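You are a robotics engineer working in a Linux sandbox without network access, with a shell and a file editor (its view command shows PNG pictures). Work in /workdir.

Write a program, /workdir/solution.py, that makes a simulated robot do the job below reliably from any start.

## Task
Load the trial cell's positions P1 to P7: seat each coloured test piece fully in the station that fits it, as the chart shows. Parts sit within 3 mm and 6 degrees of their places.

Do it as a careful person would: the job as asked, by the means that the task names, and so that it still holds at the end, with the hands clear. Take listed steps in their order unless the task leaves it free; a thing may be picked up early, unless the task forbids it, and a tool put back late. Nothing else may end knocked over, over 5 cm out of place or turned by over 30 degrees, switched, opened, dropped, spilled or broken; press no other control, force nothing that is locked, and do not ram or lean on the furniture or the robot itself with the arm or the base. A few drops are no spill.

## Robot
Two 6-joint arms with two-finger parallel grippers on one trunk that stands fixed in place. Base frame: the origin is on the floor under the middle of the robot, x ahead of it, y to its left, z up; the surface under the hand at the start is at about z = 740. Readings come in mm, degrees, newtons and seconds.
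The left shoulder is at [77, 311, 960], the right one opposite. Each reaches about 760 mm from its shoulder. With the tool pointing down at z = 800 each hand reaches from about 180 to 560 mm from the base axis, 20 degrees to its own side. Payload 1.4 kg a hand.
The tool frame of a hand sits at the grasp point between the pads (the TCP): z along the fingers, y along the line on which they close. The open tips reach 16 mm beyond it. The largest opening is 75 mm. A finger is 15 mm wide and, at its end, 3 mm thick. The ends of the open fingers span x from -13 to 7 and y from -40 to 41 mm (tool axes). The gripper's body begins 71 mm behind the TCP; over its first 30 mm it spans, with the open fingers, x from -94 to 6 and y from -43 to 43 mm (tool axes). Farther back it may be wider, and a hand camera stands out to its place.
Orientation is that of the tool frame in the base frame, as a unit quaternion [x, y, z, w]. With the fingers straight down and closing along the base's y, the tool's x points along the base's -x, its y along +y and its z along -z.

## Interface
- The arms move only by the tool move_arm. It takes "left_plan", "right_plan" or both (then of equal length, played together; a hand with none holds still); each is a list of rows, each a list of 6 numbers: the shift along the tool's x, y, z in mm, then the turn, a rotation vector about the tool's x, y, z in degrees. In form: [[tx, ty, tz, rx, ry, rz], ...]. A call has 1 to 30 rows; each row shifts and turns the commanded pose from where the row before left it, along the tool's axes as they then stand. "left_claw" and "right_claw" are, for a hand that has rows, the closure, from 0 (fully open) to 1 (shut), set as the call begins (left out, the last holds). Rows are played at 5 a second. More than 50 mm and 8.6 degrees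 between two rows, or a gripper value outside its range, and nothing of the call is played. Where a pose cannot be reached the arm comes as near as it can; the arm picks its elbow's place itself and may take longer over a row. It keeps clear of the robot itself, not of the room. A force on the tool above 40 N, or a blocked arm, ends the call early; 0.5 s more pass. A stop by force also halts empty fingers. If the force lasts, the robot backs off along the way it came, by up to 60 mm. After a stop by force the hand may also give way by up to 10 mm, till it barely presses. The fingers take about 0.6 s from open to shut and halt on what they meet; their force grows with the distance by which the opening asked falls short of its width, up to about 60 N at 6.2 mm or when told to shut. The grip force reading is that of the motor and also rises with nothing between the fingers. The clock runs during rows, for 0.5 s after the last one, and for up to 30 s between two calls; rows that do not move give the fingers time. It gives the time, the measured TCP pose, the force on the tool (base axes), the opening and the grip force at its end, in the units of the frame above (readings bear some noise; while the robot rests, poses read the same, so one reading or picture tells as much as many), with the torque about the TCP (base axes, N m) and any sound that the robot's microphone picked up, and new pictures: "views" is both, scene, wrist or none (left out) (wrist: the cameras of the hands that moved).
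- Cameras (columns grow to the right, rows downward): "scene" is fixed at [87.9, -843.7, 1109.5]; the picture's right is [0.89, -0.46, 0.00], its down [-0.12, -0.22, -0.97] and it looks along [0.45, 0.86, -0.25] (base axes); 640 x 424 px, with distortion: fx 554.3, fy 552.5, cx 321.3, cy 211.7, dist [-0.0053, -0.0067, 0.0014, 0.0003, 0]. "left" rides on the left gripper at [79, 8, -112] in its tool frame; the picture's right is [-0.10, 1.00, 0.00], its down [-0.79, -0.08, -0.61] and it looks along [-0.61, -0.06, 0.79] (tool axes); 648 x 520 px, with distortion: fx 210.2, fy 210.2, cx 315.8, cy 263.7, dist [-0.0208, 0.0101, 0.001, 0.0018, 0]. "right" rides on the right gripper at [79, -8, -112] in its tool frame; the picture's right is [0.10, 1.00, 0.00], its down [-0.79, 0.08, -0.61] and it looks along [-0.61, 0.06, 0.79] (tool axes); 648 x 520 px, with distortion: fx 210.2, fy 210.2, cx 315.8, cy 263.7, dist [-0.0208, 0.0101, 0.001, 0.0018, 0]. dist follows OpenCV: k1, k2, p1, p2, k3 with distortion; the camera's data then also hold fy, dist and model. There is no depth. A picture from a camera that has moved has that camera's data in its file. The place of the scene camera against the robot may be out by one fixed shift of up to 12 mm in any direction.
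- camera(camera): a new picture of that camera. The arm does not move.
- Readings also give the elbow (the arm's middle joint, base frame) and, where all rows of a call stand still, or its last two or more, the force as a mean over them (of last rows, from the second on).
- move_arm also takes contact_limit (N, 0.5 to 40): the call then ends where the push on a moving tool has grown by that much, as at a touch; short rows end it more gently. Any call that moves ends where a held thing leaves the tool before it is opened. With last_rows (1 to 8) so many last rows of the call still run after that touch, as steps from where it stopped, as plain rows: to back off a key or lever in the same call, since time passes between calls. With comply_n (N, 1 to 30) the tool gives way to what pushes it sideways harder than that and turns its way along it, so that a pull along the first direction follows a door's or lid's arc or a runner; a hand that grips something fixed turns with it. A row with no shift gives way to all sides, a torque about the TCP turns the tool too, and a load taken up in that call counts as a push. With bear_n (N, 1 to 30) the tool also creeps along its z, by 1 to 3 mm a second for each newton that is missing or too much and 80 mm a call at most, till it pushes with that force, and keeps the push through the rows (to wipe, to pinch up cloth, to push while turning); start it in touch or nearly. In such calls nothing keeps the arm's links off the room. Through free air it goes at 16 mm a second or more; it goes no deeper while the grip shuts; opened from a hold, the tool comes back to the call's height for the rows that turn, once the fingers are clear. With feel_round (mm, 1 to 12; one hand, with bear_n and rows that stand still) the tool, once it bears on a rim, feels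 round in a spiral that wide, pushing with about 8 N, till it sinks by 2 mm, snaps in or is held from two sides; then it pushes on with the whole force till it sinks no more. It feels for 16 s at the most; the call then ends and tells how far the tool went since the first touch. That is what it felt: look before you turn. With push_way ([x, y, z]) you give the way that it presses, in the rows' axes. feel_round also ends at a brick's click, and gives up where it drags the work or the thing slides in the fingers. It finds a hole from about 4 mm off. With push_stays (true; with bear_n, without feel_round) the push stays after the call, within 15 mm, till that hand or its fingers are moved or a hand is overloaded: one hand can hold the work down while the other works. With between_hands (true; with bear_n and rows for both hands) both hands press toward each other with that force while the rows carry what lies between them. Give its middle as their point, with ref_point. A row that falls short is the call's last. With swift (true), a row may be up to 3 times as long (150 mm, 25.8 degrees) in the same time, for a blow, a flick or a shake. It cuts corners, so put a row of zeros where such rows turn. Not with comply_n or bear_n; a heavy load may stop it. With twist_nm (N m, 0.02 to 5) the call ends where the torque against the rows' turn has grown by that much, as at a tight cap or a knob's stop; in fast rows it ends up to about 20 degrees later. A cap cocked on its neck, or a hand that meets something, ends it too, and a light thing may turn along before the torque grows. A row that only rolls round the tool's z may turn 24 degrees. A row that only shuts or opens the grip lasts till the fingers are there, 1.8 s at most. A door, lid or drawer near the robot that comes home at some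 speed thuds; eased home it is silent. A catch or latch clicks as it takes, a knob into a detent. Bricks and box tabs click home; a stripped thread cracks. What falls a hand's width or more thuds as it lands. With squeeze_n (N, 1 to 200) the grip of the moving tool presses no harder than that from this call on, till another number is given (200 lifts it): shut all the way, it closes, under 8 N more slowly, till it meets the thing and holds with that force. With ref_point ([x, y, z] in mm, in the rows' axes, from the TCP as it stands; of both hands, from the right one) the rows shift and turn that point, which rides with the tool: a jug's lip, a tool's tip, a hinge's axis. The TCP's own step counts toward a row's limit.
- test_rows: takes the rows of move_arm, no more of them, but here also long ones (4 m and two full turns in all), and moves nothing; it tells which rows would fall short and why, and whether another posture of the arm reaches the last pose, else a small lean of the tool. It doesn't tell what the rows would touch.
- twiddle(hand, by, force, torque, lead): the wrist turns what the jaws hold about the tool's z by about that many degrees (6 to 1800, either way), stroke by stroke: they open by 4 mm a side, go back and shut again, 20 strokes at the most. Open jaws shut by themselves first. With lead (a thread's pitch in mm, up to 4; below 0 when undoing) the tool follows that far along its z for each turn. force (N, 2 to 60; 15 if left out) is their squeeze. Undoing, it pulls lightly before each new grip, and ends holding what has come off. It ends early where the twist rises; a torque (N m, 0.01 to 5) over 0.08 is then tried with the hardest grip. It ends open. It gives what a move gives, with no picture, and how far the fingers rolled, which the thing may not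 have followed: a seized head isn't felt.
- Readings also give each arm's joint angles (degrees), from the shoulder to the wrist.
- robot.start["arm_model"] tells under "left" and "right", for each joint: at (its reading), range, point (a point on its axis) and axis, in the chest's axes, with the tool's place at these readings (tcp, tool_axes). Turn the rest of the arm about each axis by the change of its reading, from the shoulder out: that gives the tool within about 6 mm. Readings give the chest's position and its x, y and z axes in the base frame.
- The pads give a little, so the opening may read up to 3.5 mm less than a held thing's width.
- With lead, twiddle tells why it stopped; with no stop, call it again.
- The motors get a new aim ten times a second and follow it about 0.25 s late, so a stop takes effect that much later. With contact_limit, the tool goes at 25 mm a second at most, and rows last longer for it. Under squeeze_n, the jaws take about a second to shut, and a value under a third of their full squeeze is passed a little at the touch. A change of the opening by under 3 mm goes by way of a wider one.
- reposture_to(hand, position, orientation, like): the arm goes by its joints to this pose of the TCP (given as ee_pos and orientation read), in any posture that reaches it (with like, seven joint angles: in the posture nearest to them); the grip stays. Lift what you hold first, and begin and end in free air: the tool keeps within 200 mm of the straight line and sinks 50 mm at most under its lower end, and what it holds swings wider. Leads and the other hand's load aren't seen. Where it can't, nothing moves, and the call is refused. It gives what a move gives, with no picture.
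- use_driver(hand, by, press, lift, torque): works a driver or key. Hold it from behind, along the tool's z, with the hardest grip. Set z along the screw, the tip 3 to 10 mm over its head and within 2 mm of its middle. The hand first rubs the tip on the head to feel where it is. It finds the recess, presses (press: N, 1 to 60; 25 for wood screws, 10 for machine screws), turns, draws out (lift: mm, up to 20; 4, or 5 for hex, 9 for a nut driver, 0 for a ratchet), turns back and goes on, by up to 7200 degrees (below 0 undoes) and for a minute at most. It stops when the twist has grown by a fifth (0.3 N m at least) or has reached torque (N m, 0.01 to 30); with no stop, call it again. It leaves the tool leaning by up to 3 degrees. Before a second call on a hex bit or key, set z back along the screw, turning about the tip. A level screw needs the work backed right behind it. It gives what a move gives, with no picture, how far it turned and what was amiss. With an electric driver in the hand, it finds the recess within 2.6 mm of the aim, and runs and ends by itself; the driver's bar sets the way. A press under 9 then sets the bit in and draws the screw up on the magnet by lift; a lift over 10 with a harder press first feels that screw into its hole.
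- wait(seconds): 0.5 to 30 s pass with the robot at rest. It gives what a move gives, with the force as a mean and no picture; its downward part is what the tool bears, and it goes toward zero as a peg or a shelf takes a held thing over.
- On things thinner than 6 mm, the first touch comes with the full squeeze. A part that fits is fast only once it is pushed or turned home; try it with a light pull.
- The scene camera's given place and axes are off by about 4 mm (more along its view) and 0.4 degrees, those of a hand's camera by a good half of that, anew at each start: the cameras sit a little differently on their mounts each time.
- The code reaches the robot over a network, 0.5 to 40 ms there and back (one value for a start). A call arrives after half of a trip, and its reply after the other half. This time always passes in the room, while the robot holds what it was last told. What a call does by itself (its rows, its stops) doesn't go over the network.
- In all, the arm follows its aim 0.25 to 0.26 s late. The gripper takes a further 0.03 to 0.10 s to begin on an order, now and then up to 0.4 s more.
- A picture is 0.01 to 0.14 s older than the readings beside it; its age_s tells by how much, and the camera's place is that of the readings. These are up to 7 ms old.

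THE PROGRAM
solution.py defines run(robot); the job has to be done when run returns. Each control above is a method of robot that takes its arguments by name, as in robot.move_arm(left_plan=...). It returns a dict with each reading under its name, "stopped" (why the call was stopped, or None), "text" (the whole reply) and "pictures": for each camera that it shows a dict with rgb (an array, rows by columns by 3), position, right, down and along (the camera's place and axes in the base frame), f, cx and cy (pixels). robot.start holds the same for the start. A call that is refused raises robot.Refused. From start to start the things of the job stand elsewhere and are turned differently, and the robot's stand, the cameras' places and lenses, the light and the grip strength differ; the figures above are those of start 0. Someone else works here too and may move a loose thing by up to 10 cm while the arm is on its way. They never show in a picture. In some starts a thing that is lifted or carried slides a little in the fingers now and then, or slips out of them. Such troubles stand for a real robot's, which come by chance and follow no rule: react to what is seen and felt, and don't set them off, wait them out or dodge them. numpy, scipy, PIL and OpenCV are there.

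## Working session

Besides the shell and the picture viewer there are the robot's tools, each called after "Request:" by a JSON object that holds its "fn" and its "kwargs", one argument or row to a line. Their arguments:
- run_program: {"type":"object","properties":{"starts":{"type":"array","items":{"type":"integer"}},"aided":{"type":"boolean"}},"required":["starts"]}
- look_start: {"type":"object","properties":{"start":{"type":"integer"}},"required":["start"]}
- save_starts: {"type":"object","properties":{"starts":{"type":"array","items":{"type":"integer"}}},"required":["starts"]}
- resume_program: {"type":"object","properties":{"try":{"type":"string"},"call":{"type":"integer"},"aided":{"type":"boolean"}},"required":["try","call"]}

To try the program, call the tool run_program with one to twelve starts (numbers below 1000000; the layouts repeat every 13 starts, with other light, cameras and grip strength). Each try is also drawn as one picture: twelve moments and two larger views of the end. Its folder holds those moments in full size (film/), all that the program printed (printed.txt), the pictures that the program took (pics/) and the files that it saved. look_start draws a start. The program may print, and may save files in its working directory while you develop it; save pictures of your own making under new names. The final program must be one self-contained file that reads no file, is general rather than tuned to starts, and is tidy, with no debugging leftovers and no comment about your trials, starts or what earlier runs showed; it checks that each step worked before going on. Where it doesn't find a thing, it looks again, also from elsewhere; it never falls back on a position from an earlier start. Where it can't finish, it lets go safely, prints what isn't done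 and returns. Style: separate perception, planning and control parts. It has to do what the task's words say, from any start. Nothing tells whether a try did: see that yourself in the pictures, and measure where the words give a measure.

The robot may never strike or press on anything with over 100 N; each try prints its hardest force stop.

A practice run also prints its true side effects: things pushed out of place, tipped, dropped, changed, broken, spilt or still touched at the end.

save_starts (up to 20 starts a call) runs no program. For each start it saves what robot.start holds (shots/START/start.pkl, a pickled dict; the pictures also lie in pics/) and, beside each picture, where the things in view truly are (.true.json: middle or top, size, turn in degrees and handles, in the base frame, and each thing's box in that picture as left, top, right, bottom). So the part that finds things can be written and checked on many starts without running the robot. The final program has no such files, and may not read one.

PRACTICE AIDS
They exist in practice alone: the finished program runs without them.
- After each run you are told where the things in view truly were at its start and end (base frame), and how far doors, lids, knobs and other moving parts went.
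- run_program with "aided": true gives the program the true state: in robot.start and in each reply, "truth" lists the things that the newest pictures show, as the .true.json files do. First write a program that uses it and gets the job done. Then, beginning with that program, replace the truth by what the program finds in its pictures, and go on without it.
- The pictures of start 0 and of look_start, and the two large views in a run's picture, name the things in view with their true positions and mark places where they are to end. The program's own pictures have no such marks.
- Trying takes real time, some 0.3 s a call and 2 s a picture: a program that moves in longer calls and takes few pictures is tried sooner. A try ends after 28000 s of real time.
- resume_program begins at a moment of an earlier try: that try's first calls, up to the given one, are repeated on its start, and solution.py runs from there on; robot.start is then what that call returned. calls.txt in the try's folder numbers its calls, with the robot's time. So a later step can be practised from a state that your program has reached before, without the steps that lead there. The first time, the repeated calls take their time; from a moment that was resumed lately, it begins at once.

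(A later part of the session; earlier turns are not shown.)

```bash
cd /workdir && cat src/40_planning.py
```

```text
# ======================================================================================== planning

HOVER = 55.             # height over a grasp from which a hand comes down
OVER_STATION = 30.      # gap over a station's mouth to which a piece is carried
EASY_ELBOW = 48.        # a straighter elbow leaves the arm stiff and clumsy along its length
MOUTH_GAP = 11.         # gap over a station's mouth at which a piece is lined up
LEAST_CLEARANCE, TRAVEL_CLEARANCE = 2.5, 25.
LEAST_BITE, TIGHT_ROOM = 6., 9.
REGRIP_COST, ROLL_COST = 4., 5.
TOOL_DOWN = spin(Y, 180)
PARKED_ARMS = {hand: arm_solids(hand, PARKED) for hand in SIDES}


class Mishap(Exception):
    """A step cannot be done or did not go as planned; the job looks again and goes on from what it finds."""


@dataclass
class Grips:
    """Ways to hold a piece: tool poses in the piece's frame, with their pinches and costs."""
    poses: np.ndarray
    pinches: np.ndarray
    costs: np.ndarray


def bite(pinch, tool):
    """How far a pad reaches over the face on which it bears; the tool is given in the pinch's frame."""
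    across, along = np.meshgrid(*[np.linspace(-size / 2, size / 2, 17) for size in pinch.face])
    x, _, z = carry(inv(tool), np.c_[across.ravel(), 0 * across.ravel(), along.ravel()]).T
    return np.max((FINGER_TIP - z) * (-8 < x) * (x < 3))


def bite_cost(depth):
    return (max(18 - depth, 0) / 5) ** 2 + 2 * max(9 - depth, 0)


def grips_of(piece):
    """The grips that leave the lower part of a piece free for its station."""
    grips, pinches = [], [pinch for pinch in piece.pinches if pinch.turn is not END_TO_END]
    for pinch, height, lean, short in product(pinches, piece.grip_heights, range(-65, 71, 5), (0, 4, 8, 11)):
        tool = shift(z=height) @ spin(Y, -lean) @ TOOL_DOWN @ shift(2, 0, -short)
        depth = bite(pinch, tool)
        if depth > LEAST_BITE:
            grips.append((pinch.turn @ tool, pinch, pinch.cost + ((lean - 10) / 32) ** 2 + bite_cost(depth) + short / 16))
    return Grips(*(np.array(column) for column in zip(*grips)))


def makeshift_grips(pinch):
    """Grips from all sides and all along a face, down to the very fingertips."""
    grips = []
    for lean, part in product(range(-90, 90, 10), (0, -.2, .2, -.36, .36)):
        x, z = part * np.array(pinch.face) * (np.arange(2) == np.argmax(pinch.face))
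        tool = shift(x, 0, z) @ spin(Y, -lean) @ TOOL_DOWN @ shift(2)
        grips += [(pinch.turn @ tool @ shift(z=depth - bite(pinch, tool)), pinch,
                   pinch.cost + bite_cost(depth) + (part / .25) ** 2) for depth in (LEAST_BITE, 9, 13, 18)]
    return Grips(*(np.array(column) for column in zip(*grips)))


def way_out(tool, upward):
    """The direction nearest to `upward` in which open jaws slide off a piece without touching it."""
    return way_across(upward, tool[..., :3, Y])


def clearance_cost(clearance):
    return np.where(clearance < LEAST_CLEARANCE, np.inf, (np.maximum(14 - clearance, 0) / 6) ** 2)


def near_edge(points):
    """From 0 in the middle of the table to 1 where a falling piece may well go over its edge."""
    return ramp(np.minimum(points[..., X] - TABLE_X[0], TABLE_Y[1] - np.abs(points[..., Y])), 200, 70)


def drop_risk(points):
    """A measure of the harm that may come of a piece slipping out somewhere along these points."""
    among_stations = ramp(PLATE.distance(at_height(points[:, :2], 0)), 40, 0)
    harm = ((points[:, Z] - TABLE_LEVEL) / 80) ** 2 + 2 * among_stations + 4 * near_edge(points)
    return harm[1:] @ norm(np.diff(points, axis=0), axis=1)


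class Site:
    """What it costs one hand to hold a piece at one pose, for each grip.

    The costs begin as lower bounds; `check` makes one of them exact. The jaws may meet a piece on
    the table a little askew, as they straighten it when they close."""

    def __init__(self, planner, hand, piece, pose, grips, taking):
        self.planner, self.hand, self.piece, self.grips = planner, hand, piece, grips
        self.openings = np.array([pinch.opening if taking else pinch.release for pinch in grips.pinches])
        stationed = piece.in_station(pose)
        self.upward = piece.axis if stationed else UP
        self.rise = piece.stroke + OVER_STATION if stationed else HOVER
        rocks = np.array([0, -6, 6, -12, 12] if taking and not stationed else [0])
        square = pose @ piece.symmetries @ grips.poses[:, None]
        self.options = np.concatenate([square @ spin(X, rock) for rock in rocks], 1)
        self.floor = np.full(self.options.shape[:2], -np.inf)
        for opening in np.unique(self.openings):
            chosen = (self.openings == opening)[:, None] & (self.options[..., Z, Z] < -.25)
            skin = hand_points(hand, opening)
            rows = self.options[chosen][:, Z]
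            heights = rows[:, :3] @ skin[ConvexHull(skin).vertices].T + rows[:, 3:]
            self.floor[chosen] = heights.min(1) - floor_under(*pose[:2, 3])
        possible = self.floor >= LEAST_CLEARANCE
        rolled = np.abs(piece.symmetries[:, Z, Z]) < .9
        self.askew = (np.abs(rocks)[:, None] / 1.5 + ROLL_COST * rolled).ravel()
        self.posture = np.full(self.floor.shape, np.inf)
        self.posture[possible] = planner.posture_cost(hand, self.options[possible])
        self.bounds = self.posture + self.askew + clearance_cost(self.floor)
        self.costs = self.bounds.min(1)
        self.tools = {}

    def check(self, grip):
        if grip in self.tools:
            return
        order = np.argsort(self.bounds[grip])[:12]
        order = order[np.isfinite(self.bounds[grip, order])]
        tools = self.options[grip, order]
        lines = moved(tools, np.linspace(0, self.rise, 5)[:, None, None] * way_out(tools, self.upward))
        room = self.planner.clearance(self.hand, lines, self.openings[grip], self.piece)
        posture = np.maximum(self.posture[grip, order], self.planner.posture_cost(self.hand, lines[-1]))
        costs = posture + self.askew[order] + clearance_cost(np.minimum(room.min(0), self.floor[grip, order]))
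        costs += self.planner.sight_cost(self.hand, tools, self.piece)
        self.costs[grip], self.tools[grip] = costs.min(), tools[costs.argmin()]


def cheapest_grip(*sites):
    """The grip that costs least at all these sites together: (cost, grip)."""
    while True:
        totals = sites[0].grips.costs + sum(site.costs for site in sites)
        grip = int(totals.argmin())
        if np.isinf(totals[grip]) or all(grip in site.tools for site in sites):
            return totals[grip], grip
        for site in sites:
            if np.isfinite(sum(other.costs[grip] for other in sites)):
                site.check(grip)


@dataclass
class Transfer:
    """One pick and place: to the piece's station, or to a pose on the table if a goal is given."""
    hand: str
    pinch: Pinch
    tool: np.ndarray    # the tool's pose as it takes the piece
    upward: np.ndarray  # the direction in which the piece is lifted
    goal: np.ndarray | None
    cost: float


def transfer_between(source, target, goal, further=0.):
    cost, grip = cheapest_grip(source, target)
    if np.isinf(cost):
        return None
    return Transfer(source.hand, source.grips.pinches[grip], source.tools[grip], source.upward, goal, cost + further)


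class Planner:
    """Chooses grips, viewpoints and paths from what is known of the cell, the pieces and the arms."""

    def __init__(self, calibration, places):
        self.calibration, self.places = calibration, places
        self.hands = list(SIDES)
        self.grips = {piece: grips_of(piece) for piece in PIECES}

    # ---- costs

    def posture_cost(self, hand, tools):
        joints = self.calibration.readings_for(hand, tools)
        room = joint_room(joints)
        twisted = np.nan_to_num(((joints[..., 4] - 90) / 70) ** 2 + (joints[..., 5] / 150) ** 2)
        stretched = np.nan_to_num(np.maximum(EASY_ELBOW - joints[..., 2], 0) / 6) ** 2
        return np.where((room < 5) | (stretched > 8), np.inf, (np.maximum(22 - room, 0) / 12) ** 2 + twisted + stretched)

    def obstacles(self, hand, without):
        """Solids to keep off, each with an extra margin."""
        to_cell = inv(self.calibration.cell)
        robot = [(solid.placed(to_cell), 6) for solid in (*STAND, *PARKED_ARMS[other_hand(hand)])]
        loose = [(solid, 3) for solid in solids_of(self.places, without)]
        return [(solid, 0) for solid in FIXED_OBSTACLES] + robot + loose

    def clearance(self, hand, tools, opening, piece=None, held=None, enough=14., every=1):
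        """The least distance of the hand and wrist from everything but the piece, which they may hold."""
        skin = hand_points(hand, opening)[::every]
        if held is not None:
            skin = np.vstack([skin, carry(held, piece.shape.samples[0][::6])])
        joints = np.nan_to_num(joints_for(hand, self.calibration.cell @ tools))
        _, bend, wrist, _ = (inv(self.calibration.cell) @ frame for frame in arm_frames(hand, joints))
        motors = np.array([[0., 0., 0.], [0., 0., 65.], [50., 0., 0.]])
        points = np.concatenate([carry(tools, skin), carry(wrist, motors), bend[..., None, :3, 3]], -2)
        return self.room(hand, points, np.r_[np.where(skin[:, Z] < -45, 3, 0), 40, 38, 34, 45], piece, enough)

    def sight_cost(self, hand, tools, piece):
        """The cost of things that stand between the hand's camera and the piece."""
        points = sight_line(hand)
        return 4 * ramp(self.room(hand, carry(tools, points), np.zeros(len(points)), piece, 10.), 10, -5)

    def room(self, hand, points, radii, piece, enough, margins=True):
        """The least distance of each set of balls from everything but the piece."""
        gaps = np.minimum(points[..., Z] - TABLE_LEVEL - radii, enough)
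        low, high = points - (radii + enough + 6)[:, None], points + (radii + enough + 6)[:, None]
        lowest, highest = low.reshape(-1, 3).min(0), high.reshape(-1, 3).max(0)
        for solid, margin in self.obstacles(hand, piece):
            if (lowest < solid.high).all() and (highest > solid.low).all():
                near = np.nonzero((low < solid.high).all(-1) & (high > solid.low).all(-1))
                gaps[near] = np.minimum(gaps[near], solid.distance(points[near]) - radii[near[-1]] - margin * margins)
        return gaps.min(-1)

    # ---- picking and placing

    def pick_site(self, hand, piece):
        return Site(self, hand, piece, self.places[piece], self.grips[piece], taking=True)

    def place_site(self, hand, piece, goal):
        return Site(self, hand, piece, goal, self.grips[piece], taking=False)

    def free_spots(self, piece, hands, count):
        """Free places on the table that these hands reach with ease, the handiest first."""
        spots = np.stack(np.meshgrid(np.arange(-250., 110, 30), np.arange(-520., 521, 40)), -1).reshape(-1, 2)
        points = at_height(spots, TABLE_LEVEL + 5)
        gaps = np.min([solid.distance(points) for solid in (PLATE, *solids_of(self.places, piece))], 0)
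        in_base = carry(self.calibration.cell, points)
        under_stand = STAND[0].distance(at_height(in_base[:, :2], STAND[0].middle[Z]))
        costs = sum(((norm((in_base - shoulder_of(hand))[:, :2], axis=1) - 400) / 100) ** 2 for hand in hands)
        costs = costs + 4 * ramp(gaps, 110, 60) + 4 * near_edge(spots) + norm(spots - piece.seat[:2, 3], axis=1) / 300
        costs[(gaps < 60) | (under_stand < 110)] = np.inf
        return [spots[k] for k in np.argsort(costs)[:count] if np.isfinite(costs[k])]

    def table_poses(self, piece, hands, rests):
        for spot in self.free_spots(piece, hands, 5):
            for rest in rests:
                for yaw in piece.yaws[::2] if rest[Z, Z] > .9 else range(0, 180, 30):
                    yield resting(piece, spin(Z, yaw) @ rest, *spot)

    def plan_transfer(self, piece, hands=None):
        """The next pick and place that brings a loose piece toward its station, or None."""
        hands = hands or self.hands
        sources = {hand: self.pick_site(hand, piece) for hand in hands}
        stations = {hand: self.place_site(hand, piece, piece.seat) for hand in self.hands}
        plans = [transfer_between(sources[hand], stations[hand], None) for hand in hands]

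        def least_cost():
            return min((plan.cost for plan in plans if plan), default=np.inf)

        relays = [(cheapest_grip(sources[first])[0] + cheapest_grip(stations[second])[0], first, second)
                  for first in hands for second in self.hands]
        for bound, first, second in sorted(relays):
            for goal in self.table_poses(piece, (first, second), piece.rests[:1]):
                if bound + REGRIP_COST + 2 >= least_cost():
                    break
                regrip = Site(self, second, piece, goal, self.grips[piece], taking=True)
                further = cheapest_grip(regrip, stations[second])[0] + REGRIP_COST
                if further < least_cost():
                    plans.append(transfer_between(sources[first], self.place_site(first, piece, goal), goal, further))
        return min(filter(None, plans), key=lambda plan: plan.cost, default=None) or self.plan_shift(piece, hands)

    def plan_shift(self, piece, hands=None):
        """A pick and place that brings a piece to any handy spot of the table, or None."""
        sources = [self.pick_site(hand, piece) for hand in hands or self.hands]
        sources = sorted((site for site in sources if np.isfinite(cheapest_grip(site)[0])), key=cheapest_grip)
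        for rests in (piece.rests[:1], piece.rests[1:]):
            for source in sources:
                for goal in self.table_poses(piece, (source.hand,), rests):
                    plan = transfer_between(source, self.place_site(source.hand, piece, goal), goal)
                    if plan:
                        return plan
        return None

    def ways_out(self, hand, piece, tool, opening):
        """The best direction in which to bring a piece out of a tight place with this grip, and its cost."""
        ways = carry(tool @ spin(Y, np.arange(-90, 91, 15)), -UP[None])[:, 0] - tool[:3, 3]
        ways = ways[ways[:, Z] > .1]
        steps = np.array([[5, 0], [12, 0], [22, 0], [36, 0], [HOVER, 0], [HOVER, 30], [HOVER, 60]])
        offsets = steps[:, :1, None] * ways + steps[:, 1:, None] * UP
        tools, skin = moved(tool, offsets), carry(self.places[piece], piece.shape.samples[0][::3])
        free = self.room(hand, skin + offsets[..., None, :], np.zeros(len(skin)), piece, 5., margins=False)
        costs = clearance_cost(self.clearance(hand, tools, opening, piece)) + self.posture_cost(hand, tools)
        costs = (costs + np.where(free < -1.5, np.inf, (5 - free) / 2)).max(0) + 2 * (1 - ways[:, Z])
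        return ways[costs.argmin()], costs.min()

    def tight_grips(self, hand, piece):
        """All tool poses in which barely open jaws get round a piece: (cost, pinch, tool)."""
        for pinch in (replace(pinch, room=TIGHT_ROOM) for pinch in piece.pinches):
            grips = makeshift_grips(pinch)
            site = Site(self, hand, piece, self.places[piece], grips, taking=True)
            costs = site.bounds + grips.costs[:, None]
            tools, costs = site.options[np.isfinite(costs)], costs[np.isfinite(costs)]
            for every in (7, 1):
                rooms = [self.clearance(hand, tools[k:k + 300], pinch.opening, piece, every=every)
                         for k in range(0, len(tools), 300)]
                rooms = np.concatenate([[], *rooms])
                tools, costs, rooms = (values[rooms >= LEAST_CLEARANCE] for values in (tools, costs, rooms))
            yield from ((cost, pinch, tool) for cost, tool in zip(costs + clearance_cost(rooms), tools))

    def plan_rescue(self, piece):
        """A pick and place that gets a piece out of a tight place with any grip at all, or None."""
        choices = [(*choice, hand) for hand in self.hands for choice in self.tight_grips(hand, piece)]
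        plans = []
        for cost, pinch, tool, hand in sorted(choices, key=lambda choice: choice[0])[:400]:
            upward, further = self.ways_out(hand, piece, tool, pinch.opening)
            if np.isfinite(further):
                plans.append(Transfer(hand, pinch, tool, upward, None, cost + further + self.sight_cost(hand, tool, piece)))
            if len(plans) > 40:
                break
        return min(plans, key=lambda plan: plan.cost, default=None)

    def blocker_of(self, piece, plan, neighbours):
        """A loose neighbour that is worth moving out of the way of a poor or missing plan, or None."""
        cost = np.inf if plan is None else plan.cost
        for other in neighbours if cost > 3 * REGRIP_COST else ():
            place = self.places.pop(other)
            better = self.plan_transfer(piece)
            self.places[other] = place
            if better and better.cost + 2 * REGRIP_COST < cost and self.plan_shift(other):
                return other
        return None

    def still_good(self, plan, piece):
        """Whether a planned grasp is still within reach and clear of everything."""
        line = moved(plan.tool, np.linspace(0, HOVER, 5)[:, None] * way_out(plan.tool, plan.upward))
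        return (joint_room(self.calibration.readings_for(plan.hand, line)).min() > 4
                and self.clearance(plan.hand, line, plan.pinch.opening, piece).min() > LEAST_CLEARANCE - .5)

    def plan_placing(self, hand, piece, held, pinch, goal):
        """Of the poses that are as good as the goal, the best for the piece as it is really held."""
        site = Site(self, hand, piece, goal, Grips(inv(held)[None], np.array([pinch]), np.zeros(1)), taking=False)
        cost, grip = cheapest_grip(site)
        return site.tools[grip] @ held if np.isfinite(cost) else None

    def plan_rest(self, hand, piece, held, pinch):
        """A pose on the table in which a held piece can be set down."""
        poses = (self.plan_placing(hand, piece, held, pinch, goal) for rest in piece.rests
                 for goal in self.table_poses(piece, (hand,), [rest]))
        pose = next((pose for pose in poses if pose is not None), None)
        if pose is None:
            raise Mishap(f"there is no place to set the {piece.name} down")
        return pose

    # ---- looking

    def nearest_first(self, target):
        """The hands, by their distance from a point of the cell."""
        point = carry(self.calibration.cell, np.array([target], float))[0]
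        return sorted(self.hands, key=lambda hand: norm(point - shoulder_of(hand)))

    def viewpoint(self, hand, target, distance, turn=0., lean=20.):
        """A free tool pose that points at the target from about this distance, or None."""
        x, y = (carry(self.calibration.cell, np.array([target], float))[0] - shoulder_of(hand))[:2]
        heading = np.degrees(np.arctan2(y, x)) - vector_of(self.calibration.cell)[5]
        turns, leans, extras = (axis.ravel() for axis in np.meshgrid(
            np.arange(-75, 76, 15), np.arange(-30, 71, 10), np.array([0, 40, 80, 140, 220])))
        tools = shift(*target) @ spin(Z, heading + turns) @ spin(Y, -leans) @ TOOL_DOWN @ shift(z=-distance - extras)
        costs = self.posture_cost(hand, tools) + ((turns - turn) / 25) ** 2 + ((leans - lean) / 25) ** 2 + extras / 50
        for batch in np.array_split(np.argsort(costs)[:120], 8):
            room = self.clearance(hand, tools[batch], FULL_OPENING, enough=60)
            good = batch[np.isfinite(costs[batch]) & (room > min(50, distance / 3))]
            if len(good):
                return tools[good[0]]
        return None

    # ---- paths

    def exits(self, hand, joints):
        """Paths that lead straight up from a posture, from none to a long one."""
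        tool = self.calibration.tool(hand, joints)
        paths = [joints[None]]
        for height in (25, 50, 80, 120, 170):
            path = self.calibration.readings_for(hand, line_between(tool, moved(tool, UP * height), 15.))
            if joint_room(path).min() < min(3, joint_room(joints) - 1):
                break
            paths.append(path)
        return paths

    def route(self, hand, start, end, opening, piece=None, held=None, margin=TRAVEL_CLEARANCE):
        """A joint path between two postures: straight up, across in free air, and straight down."""
        def clearance(path):
            return self.clearance(hand, self.calibration.tool(hand, path), opening, piece, held, margin)

        def usable(paths):
            rooms = clearance(np.array([path[-1] for path in paths]))
            return [path for path, room in zip(paths, rooms) if room >= min(margin, rooms.max())]

        ups, downs = usable(self.exits(hand, start)), usable(self.exits(hand, end))
        choices = sorted((len(up) + len(down) + 8 * tuck, i, j, tuck) for i, up in enumerate(ups)
                         for j, down in enumerate(downs) for tuck in (0, .3, .6, 1))
        best, best_room = None, -np.inf
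        for _, i, j, tuck in choices:
            a, b = ups[i][-1], downs[j][-1]
            bend = tuck * (PARKED - (a + b) / 2) * [0, 1, 1, 1, 1, 0]
            parts = np.linspace(0, 1, int((np.abs(b - a) + 2 * np.abs(bend)).max() / 3) + 2)[:, None]
            across = a + parts * (b - a) + 4 * parts * (1 - parts) * bend
            rooms = clearance(across)
            if rooms.min() > best_room:
                best, best_room = np.vstack([ups[i][:-1], across, downs[j][-2::-1]]), rooms.min()
            if rooms.min() >= min(margin, rooms[0], rooms[-1]) - .1:
                break
        return best

    def lift_along(self, hand, tools, opening, piece, held):
        """Raises a row of tool poses as little as keeps them clear; their joint angles, or None."""
        lifts = np.arange(0, 171, 10.)
        options = moved(tools[:, None], lifts[:, None] * UP)
        rooms = self.clearance(hand, options, opening, piece, held, TRAVEL_CLEARANCE)
        rooms[joint_room(self.calibration.readings_for(hand, options)) < 4] = -np.inf
        needed = maximum_filter1d(lifts[rooms.argmax(1)], 3)
        way = np.r_[0, np.cumsum(norm(np.diff(tools[:, :3, 3], axis=0), axis=1))]
        tools = moved(tools, (needed - np.abs(way - way[:, None])).max(1)[:, None] * UP)
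        joints = self.calibration.readings_for(hand, tools)
        rooms = self.clearance(hand, tools, opening, piece, held, TRAVEL_CLEARANCE)
        clear = rooms.min() >= min(TRAVEL_CLEARANCE - 3, rooms[0], rooms[-1])
        return joints if clear and joint_room(joints).min() > 2 else None

    def carrying_route(self, hand, start, end, opening, piece, held):
        """A joint path that keeps a piece low, over the open table and off its edges, as it may slip out."""
        parts = np.linspace(0, 1, 33)[:, None]
        tools = self.calibration.tool(hand, start + parts * (end - start))
        middles = (tools @ held)[:, :3, 3]
        line = at_height((middles[0] + parts * (middles[-1] - middles[0]))[:, :2], middles[[0, -1], Z].min())
        aside = np.minimum(4 * np.minimum(parts, 1 - parts), 1) * [1, 0, 0]
        routes = []
        for lane in (line, PLATE_X[0] - 50, PLATE_X[0] - 100):
            across = self.lift_along(hand, moved(tools, line + aside * (lane - line) - middles), opening, piece, held)
            if across is not None:
                up, down = (self.calibration.readings_for(hand, line_between(*self.calibration.tool(hand, np.array(pair))))
                            for pair in ((start, across[0]), (across[-1], end)))
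                routes.append(np.vstack([up[:-1], across, down[1:]]))
        risks = [drop_risk((self.calibration.tool(hand, path) @ held)[:, :3, 3]) for path in routes]
        return routes[np.argmin(risks)] if routes else self.route(hand, start, end, opening, piece, held)
```

```bash
cd /workdir && cat src/50_control.py src/55_hand.py
```

```text
# ========================================================================================= control

STIFFNESS = np.array([1400., 1400., 1400., 700., 175., 175.])   # N mm per degree
FRICTION = np.array([.45, 1.47, .88, .93, .82, .78])  # how far a command must lead each joint to keep it going
SHAKE = np.array([1.22, 1.22, -1.25, 1.13, 1.22, 1.03])   # the lead that starts it, in parts of that
SHOULDER_ONLY, WRIST_ONLY = np.array([0, 1, 0, 0, 0, 0]), np.array([0, 0, 0, 1, 1, 1])
TAP_GAIN = np.array([1, 1, 1, .55, .4, .33])          # turn of a joint per degree by which a tap exceeds its friction
CREEP = .9      # a joint that gives this much under taps on others is not commanded as it is taken to be
ASTRAY = 1.7    # a joint this far from its aim is held back, or its command is not what it is taken for
STILL = [0.] * 6


def resampled(path, costs, parts):
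    """Points at these fractions of a path, measured by the costs of its steps."""
    way = np.r_[0, np.cumsum(costs + 1e-9)]
    return np.stack([np.interp(parts * way[-1], way, column) for column in path.T], -1)


def joints_in(reply, hand):
    """The joint angles that best fit both the rounded angles and the noisy pose of a reply."""
    tool = shift(*reply[f"{hand}_ee_pos"])
    tool[:3, :3] = Rotation.from_quat(reply[f"{hand}_orientation"]).as_matrix()
    joints = np.delete(reply[f"{hand}_joint angles"], 2)
    miss, slopes = with_slopes(lambda trials: vector_of(inv(tool) @ tool_at(hand, trials)), joints)
    return joints - least_squares(slopes, miss, [.15] * 3 + [.07] * 3, [.03] * 6)


class Arm:
    """One soft arm, driven by its joint readings against the friction in its joints."""

    def __init__(self, robot, hand):
        self.robot, self.hand = robot, hand
        self.droop = np.array([0, .25, .3, 0, 0, 0])       # where the joints come to rest, from the command
        self.taps = np.tile([1., 1., 1., 1.3, 1.05, 1.], (2, 1))   # the least tap that turns each joint, either way
        self.weight, self.gripped = 0., None               # of the held piece, and the opening on it
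        self.read(robot.start)
        self.anchor()

    @property
    def lag(self):
        return np.clip(self.joints - self.command, -2 * FRICTION, 2 * FRICTION)

    @property
    def has_lost(self):
        return self.gripped is not None and self.opening < self.gripped / 2

    def bend(self, joints, force):
        """How far the joints give under a force on the tool (N, base axes)."""
        slopes = with_slopes(lambda trials: tool_at(self.hand, trials)[..., :3, 3], joints)[1]
        return np.degrees(force @ slopes) / STIFFNESS

    def friction(self, joints):
        """The joints' friction, which grows with the load on them."""
        loads = np.insert(np.ones(joints.shape[:-1] + (4,)), [1, 1], gravity_levers(self.hand, joints)[..., :2], axis=-1)
        return FRICTION * np.maximum(loads, .6) + .17 * np.abs(self.bend(joints, self.weight * UP))

    def rest_command(self, joints):
        """The command under which the joints stand at these angles with no help from friction."""
        return joints - self.droop - self.bend(joints, -self.weight * UP)

    # ---- talking to the robot

    def read(self, reply):
        self.joints, self.opening = joints_in(reply, self.hand), reply[f"{self.hand}_gripper_width"]
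        self.reply = reply

    def anchor(self):
        """Sets the commanded pose, which the robot does not tell and a stop changes, to a known one."""
        for _ in range(2):
            position, turn, joints = (self.reply[f"{self.hand}_{key}"] for key in ("ee_pos", "orientation", "joint angles"))
            turn = np.round(turn, 2)
            self.commanded = shift(*position)
            self.commanded[:3, :3] = Rotation.from_quat(turn).as_matrix()
            with suppress(self.robot.Refused):
                self.read(self.robot.reposture_to(hand=self.hand, position=position, orientation=turn.tolist(), like=joints))
            dbg("anchor", self)
            if not self.reply["stopped"]:
                break
        self.command = joints_for(self.hand, self.commanded)

    def send(self, rows, **options):
        for first in range(0, len(rows), 30):
            self.read(self.robot.move_arm(**{f"{self.hand}_plan": rows[first:first + 30]}, **options))
            dbg("sent", self)
            if self.reply["stopped"]:
                raise Mishap(f"the {self.hand} arm was stopped: {self.reply['stopped']}")
        if self.has_lost:
            raise Mishap(f"the {self.hand} hand has lost its piece")

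    def play(self, commands):
        """Sends joint commands, one a row. The robot keeps two decimals of a row, so these are summed."""
        commands = np.clip(commands, JOINT_RANGE[0] - [0, 0, 4, 0, 0, 0], JOINT_RANGE[1])
        rows = []
        for aim in tool_at(self.hand, commands):
            start = self.commanded
            change = vector_of(inv(start) @ aim)
            count = int(max(norm(change[:3]) / 49, norm(change[3:]) / 8.4)) + 1
            for part in range(1, count + 1):
                rows.append(vector_of(inv(self.commanded) @ start @ pose_of(change * part / count)).round(2).tolist())
                self.commanded = self.commanded @ pose_of(rows[-1])
        self.command = commands[-1]
        self.send(rows)

    # ---- moving against friction

    def follow(self, path, speed=1.):
        """Goes along a joint path, with the commands leading by what friction takes; tells whether it arrived."""
        steps = np.diff(tool_at(self.hand, path)[:, :3, 3], axis=0)
        costs = np.maximum(norm(steps, axis=1) / 30, norm(np.diff(path, axis=0), axis=1) / 5.5) / speed
        count = int(costs.sum()) + 4
        pace = np.minimum(np.minimum(np.arange(count) + 1, np.arange(count)[::-1] + .5), 3)
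        aims = resampled(path, costs, np.r_[0, np.cumsum(pace)] / pace.sum())
        ways = np.clip(np.diff(aims, axis=0) / (.03 * pace[:, None]), -1, 1)
        commands = self.rest_command(aims[1:]) + ways * self.friction(aims[1:])
        self.play(np.vstack([commands, commands[-1]]))
        dbg("follow", self, path, ways[-1])
        arrived = np.abs(self.joints - path[-1]).max() < ASTRAY
        if not arrived:
            dbg("NOTE astray", self.joints - path[-1])
            self.anchor()
        return arrived

    def shake(self, joints, strengths, force=0 * UP):
        """Stays at these joint angles, or presses from them, with a shake that frees the joints from friction."""
        beats = np.r_[strengths * (-1) ** (np.arange(len(strengths)) // 2), 0]
        self.play(self.rest_command(joints) + self.bend(joints, force) + beats[:, None] * SHAKE * self.friction(joints))
        dbg("shake", self, joints, strengths, force)

    def settle(self, joints):
        """Comes to rest at these joint angles, in free air."""
        self.shake(joints, np.linspace(1.25, .55, 12))
        if np.abs(self.joints - joints).max() < ASTRAY:
            self.droop = np.clip(self.droop + .25 * np.clip(self.joints - joints, -.6, .6), -1, 1)
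        else:
            dbg("NOTE astray in settle", self.joints - joints)
            self.anchor()

    def tap(self, change):
        """Turns the wrist joints a little by one short pulse, and learns how hard a pulse must be."""
        change = np.clip(change, -.6, .6) * WRIST_ONLY * (np.abs(change) > .05)
        way, before, rest = np.sign(change), self.joints, self.rest_command(self.joints)
        which = (way > 0).astype(int), np.arange(6)
        self.play(np.array([rest + way * self.taps[which] + change / TAP_GAIN, rest + change]))
        dbg("tap", self, change, self.taps[which], before)
        short = np.clip(.6 * way * (before + change - self.joints) / TAP_GAIN, -.4, .4)
        self.taps[which] = np.clip(self.taps[which] + short, .5, 2.2)

    def swing(self, angle):
        """Turns the shoulder alone, slowly; friction holds the other joints as they are."""
        aims = self.joints + np.linspace(0, angle, int(abs(angle) / .35) + 3)[:, None] * SHOULDER_ONLY
        self.play(self.rest_command(aims) + np.sign(angle) * self.friction(aims) * SHOULDER_ONLY)
        dbg("swing", self, angle, aims[0])

    def relax(self):
        """Stops pressing, and shakes off the strain that friction keeps in the arm."""
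        self.shake(self.joints, np.linspace(1., .3, 8))

    def open(self, opening):
        self.weight, self.gripped = 0., None
        self.send([STILL], **{f"{self.hand}_claw": 1 - min(opening / FULL_OPENING, 1)})

    def grip(self):
        self.send([STILL], **{f"{self.hand}_claw": 1.})

    def picture(self):
        return self.robot.camera(camera=self.hand)["pictures"][self.hand]


CARRYING_PACE = .4

# Where a piece is offered to its station, one try after another: along the line of sight, across it, and turned.
TRIES = [(0, 0, 0), (0, 0, 0), (1.8, 0, 0), (-1.8, 0, 0), (0, 0, 3), (0, 0, -3), (0, 1.5, 0), (0, -1.5, 0),
         (3.4, 0, 0), (-3.4, 0, 0)]


class Hand:
    """An arm that works in the cell's frame, guided by its camera."""

    def __init__(self, arm, observer, planner):
        self.name, self.arm, self.observer, self.planner = arm.hand, arm, observer, planner
        self.calibration = observer.calibration
        self.trim = np.zeros(6)     # what the last picture showed the calibration to be off by, here
        self.piece = None           # the piece in the jaws
        self.grasp = None           # how it sits there
        self.pinch = None           # the way in which the jaws last closed

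    @property
    def held(self):
        return self.grasp and self.grasp.pose

    @property
    def tool(self):
        return self.tool_for(self.arm.joints)

    def tool_for(self, joints):
        return self.calibration.tool(self.name, joints + self.trim, self.arm.lag)

    def readings_for(self, tool):
        joints = self.calibration.readings_for(self.name, tool) - self.trim
        if np.isnan(joints).any() or joint_room(joints).min() < -4:
            raise Mishap(f"the {self.name} hand cannot reach its aim")
        return joints

    def look(self, touching=False):
        """Takes a picture; measures in it where the hand is and how its piece sits in the jaws."""
        view = self.observer.hand_view(self.name, self.arm.picture(), self.piece, self.held, not touching)
        seen = joints_for(self.name, self.calibration.cell @ view.pose @ inv(self.observer.mounts[self.name]))
        known = self.arm.joints + self.calibration.joint_error(self.name, self.arm.joints, self.arm.lag)
        self.trim = np.nan_to_num(seen - known)
        if self.piece is not None:
            self.observer.refine_grasp(view, self.name, self.piece, self.grasp)
        return view

    # ---- coarse moves

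    def travel_to_joints(self, joints, margin=TRAVEL_CLEARANCE):
        self.trim = np.zeros(6)
        for _ in range(3):
            if np.abs(joints - self.arm.joints).max() < 2:
                return
            self.arm.anchor()
            ends = self.name, self.arm.joints, joints, self.arm.opening
            if (self.arm.follow(self.planner.carrying_route(*ends, self.piece, self.held), CARRYING_PACE) if self.piece
                    else self.arm.follow(self.planner.route(*ends, margin=margin))):
                return
        raise Mishap(f"the {self.name} arm does not get to its aim")

    def travel(self, tool, margin=TRAVEL_CLEARANCE):
        self.trim = np.zeros(6)
        self.travel_to_joints(self.readings_for(tool), margin)

    def park(self):
        self.travel_to_joints(PARKED)

    def stride(self, tool):
        """Goes straight to a pose, to a few millimetres."""
        self.arm.follow(self.readings_for(line_between(self.tool, tool)), .5)

    def withdraw(self, distance, upward=UP):
        """Draws the hand straight back, as far as the arm allows."""
        path = self.calibration.readings_for(self.name, line_between(self.tool, moved(self.tool, distance * upward)))
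        path = path[:1 + np.cumprod(joint_room(path[1:]) > 0).sum()] - self.trim
        if len(path) > 1:
            self.arm.follow(path, .5)

    # ---- fine moves. The shoulder swings a spot on the tool along an arc, and taps on the wrist shift that arc.

    def miss(self, aim, spot, joints=None):
        """Shift and turn of the tool from its aim, at a spot and in its axes; the spot's z is the way up."""
        return vector_of(inv(spot) @ self.tool_for(self.arm.joints if joints is None else joints) @ inv(aim) @ spot)

    def arc(self, aim, spot):
        """The change of shoulder and wrist that leads to the aim, and how far the shoulder alone would miss it."""
        miss, slopes = with_slopes(partial(self.miss, aim, spot), self.arm.joints)
        joints = self.arm.joints - SHOULDER_ONLY * miss[Z] / slopes[Z, 1]
        miss, slopes = with_slopes(partial(self.miss, aim, spot), joints)
        change = least_squares(slopes, -miss, (.2, .2, .2, 2, 2, 2), (0, 30, 0, 3, 3, .7))
        return joints + change - self.arm.joints, miss - slopes[:, 1] * miss[Z] / slopes[Z, 1]

    def tap_in(self, aim, spot, slack):
        start = self.arm.joints
        for _ in range(10):
            change, miss = self.arc(aim, spot)
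            if norm(miss[:2]) < slack:
                return
            self.arm.tap(change)
            if np.abs(self.arm.joints - start)[:3].max() > CREEP:
                dbg("NOTE creep", self.arm.joints - start)
                return self.arm.anchor()

    def nudge(self, aim, across, along):
        """Corrects the hand's place in free air till it is this near to its aim, across and along the way up."""
        spot, extra = shift(*aim[:3, 3]), 0.
        for _ in range(4):
            miss = self.miss(aim, spot)
            if norm(miss[:3]) > 14 or norm(miss[3:]) > 4:
                self.stride(aim)
            self.tap_in(aim, spot, across)
            if abs(self.miss(aim, spot)[Z]) < along:
                return
            angle = self.arc(aim, spot)[0][1]
            extra = extra * (extra * angle > 0) + min(.15 * np.sign(angle), 0)
            self.arm.swing(np.clip(angle + extra, -3, 3))
            extra += .2 * np.sign(angle)

    # ---- picking

    def sight(self, piece):
        """Looks at the piece that the hand is about to take; its pose."""
        last, sighting = self.observer.places[piece], self.observer.track(self.look(), piece)
        if sighting is None:
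            raise Mishap(f"the {piece.name} is no longer where it was")
        sighting.pose = piece.like(sighting.pose, last)
        self.observer.note(piece, sighting)
        if norm(sighting.pose[:3, 3] - last[:3, 3]) > 12 or norm(vector_of(inv(last) @ sighting.pose)[3:]) > 15:
            raise Mishap(f"the {piece.name} has moved")
        return sighting.pose

    def reach(self, piece, plan):
        """Comes down round a piece from the hover over it; returns the piece's pose in the tool."""
        pose = self.observer.places[piece]
        relative, upward = inv(pose) @ plan.tool, way_out(plan.tool, plan.upward)
        top = (carry(pose, piece.shape.corners) - plan.tool[:3, 3]) @ upward
        for height, across, along in ((top.max() + FINGER_TIP + 8, 2., 6.), (0, 1., 2.2)):
            self.stride(moved(pose @ relative, (height + 2) * upward))
            for _ in range(3):
                self.nudge(moved(pose @ relative, height * upward), across, along)
                pose = self.sight(piece)
                aim = moved(pose @ relative, height * upward)
                miss = self.miss(aim, shift(*aim[:3, 3]))
                dbg("pick", piece, height, miss)
                if norm(miss[:2]) < across + along / 2 + .5 and abs(miss[Z]) < along + .8:
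                    break
        return inv(self.tool) @ pose

    def pick(self, piece, plan):
        before = self.reach(piece, plan)
        self.pinch = plan.pinch
        self.arm.grip()
        dbg("gripped", self, piece, plan, before)
        if not .6 * plan.pinch.width < self.arm.opening < plan.pinch.width + 6:
            raise Mishap(f"the jaws did not close on the {piece.name}")
        self.piece, self.arm.gripped, self.arm.weight = piece, self.arm.opening, piece.weight
        self.grasp = Grasp(squared_up(piece, before, plan.pinch), plan.pinch)
        self.observer.forget(piece)
        self.withdraw(HOVER, plan.upward)
        self.look()

    # ---- placing

    def come_over(self, goal, height, upward):
        """Carries the piece over its goal; returns the like pose that suits the way it is held."""
        for _ in range(3):
            pose = self.planner.plan_placing(self.name, self.piece, self.held, self.pinch, goal)
            if pose is None:
                raise Mishap(f"the {self.piece.name} cannot be placed as it is held")
            planned = self.held
            self.travel(moved(pose, height * upward) @ inv(planned))
            self.look()
            slide = vector_of(self.held @ inv(planned))
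            if norm(slide[:3]) < 3 and norm(slide[3:]) < 4:
                break
        return pose

    def line_up(self, pose, spot, slack):
        """Holds the piece a little over a pose, on the arc along which the shoulder will bring it there."""
        for _ in range(3):
            aim = pose @ inv(self.held)
            joints = self.readings_for(aim)
            slopes = with_slopes(partial(self.miss, aim, spot), joints)[1]
            joints = joints + SHOULDER_ONLY * MOUTH_GAP / slopes[Z, 1]
            if norm(self.tool_for(joints)[:3, 3] - self.tool[:3, 3]) > 8:
                self.stride(self.tool_for(joints))
            self.arm.settle(joints)
            for _ in range(4):
                self.look()
                aim = pose @ inv(self.held)
                miss, gap = self.arc(aim, spot)[1], self.miss(aim, spot)[Z]
                dbg("line_up", self, np.r_[miss[:2], gap, miss[3:]])
                if norm(miss[:2]) > 6 or norm(miss[3:]) > 2 + slack or not 3 < gap < 3 * MOUTH_GAP:
                    break
                if norm(miss[:2]) < slack + .4:
                    return
                self.tap_in(aim, spot, slack)

    def lower(self, pose, spot):
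        """Swings the piece down to a pose, or till it touches."""
        aim = pose @ inv(self.held)
        for beyond in (3, 5):
            if self.miss(aim, spot)[Z] > 1.5:
                miss, slopes = with_slopes(partial(self.miss, aim, spot), self.arm.joints)
                self.arm.swing(-(miss[Z] + beyond) / slopes[Z, 1])
        dbg("lowered", self, self.miss(aim, spot))

    def press(self, pose, spot, force):
        """Pushes the piece toward a pose, shaking it; returns how far over that it ends."""
        aim, upward = pose @ inv(self.held), spot[:3, Z]
        height = max(self.miss(aim, spot)[Z] - 4, 0)
        self.arm.shake(self.readings_for(moved(aim, height * upward)), np.r_[.5, .5, np.full(8, 1.)],
                       -force * self.calibration.cell[:3, :3] @ upward)
        dbg("pressed", self, self.miss(aim, spot))
        return self.miss(aim, spot)[Z]

    def let_go(self, upward):
        self.observer.places[self.piece] = self.tool @ self.held
        self.arm.weight = 0.
        self.arm.relax()
        self.piece = self.grasp = None
        self.arm.open(self.pinch.release)
        self.withdraw(HOVER, way_out(self.tool, upward))

    def put_down(self, goal):
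        """Stands the held piece on the table."""
        pose = self.come_over(goal, HOVER, UP)
        spot = shift(*pose[:2, 3], floor_under(*pose[:2, 3]))
        self.line_up(pose, spot, 2.)
        self.lower(pose, spot)
        self.press(pose, spot, 1.5)
        self.let_go(UP)

    def insert(self):
        """Puts the held piece into its station, pushes it home and lets go."""
        piece = self.piece
        seat = self.come_over(piece.seat, piece.stroke + OVER_STATION, piece.axis)
        foot = piece.seat @ shift(z=piece.shape.corners[:, Z].min())
        depth = (piece.stroke - 1) * piece.axis
        sight = way_across((self.tool @ self.observer.mounts[self.name])[:3, 3] - foot[:3, 3], piece.axis)
        for along, across, turn in TRIES:
            offset = along * sight + across * np.cross(piece.axis, sight)
            pose, spot = moved(seat @ spin(Z, turn), offset), moved(foot, offset)
            self.line_up(moved(pose, depth), moved(spot, depth), .45)
            self.lower(moved(pose, depth), moved(spot, depth))
            height = np.inf
            for force in (2, 3, 4, 6, 8):
                before, height = height, self.press(pose, spot, force)
                if height < .7 or (before - height < .5 and not 2.5 < height < piece.stroke - 4):
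                    break
            self.look(touching=True)
            dbg("inside", self, self.miss(seat @ inv(self.held), foot))
            if self.miss(seat @ inv(self.held), foot)[Z] < piece.stroke / 2:
                return self.let_go(piece.axis)
            self.withdraw(piece.stroke + MOUTH_GAP - height, piece.axis)
        raise Mishap(f"the {piece.name} does not go into its station")

    def back_off(self):
        """After a mishap: draws the hand into free air, with its piece if it still has it."""
        self.arm.anchor()
        if self.piece is not None and self.arm.has_lost:
            self.observer.hints[self.piece] = (self.tool @ self.held)[:3, 3]
            self.piece = self.grasp = self.arm.gripped = None
            self.arm.weight = 0.
        elif self.piece is None and self.pinch and self.arm.opening < self.pinch.release - 5:
            self.arm.open(self.pinch.release)
        if self.tool[Z, 3] < 170:
            self.withdraw(HOVER, way_out(self.tool, UP) if self.piece is None else UP)
```

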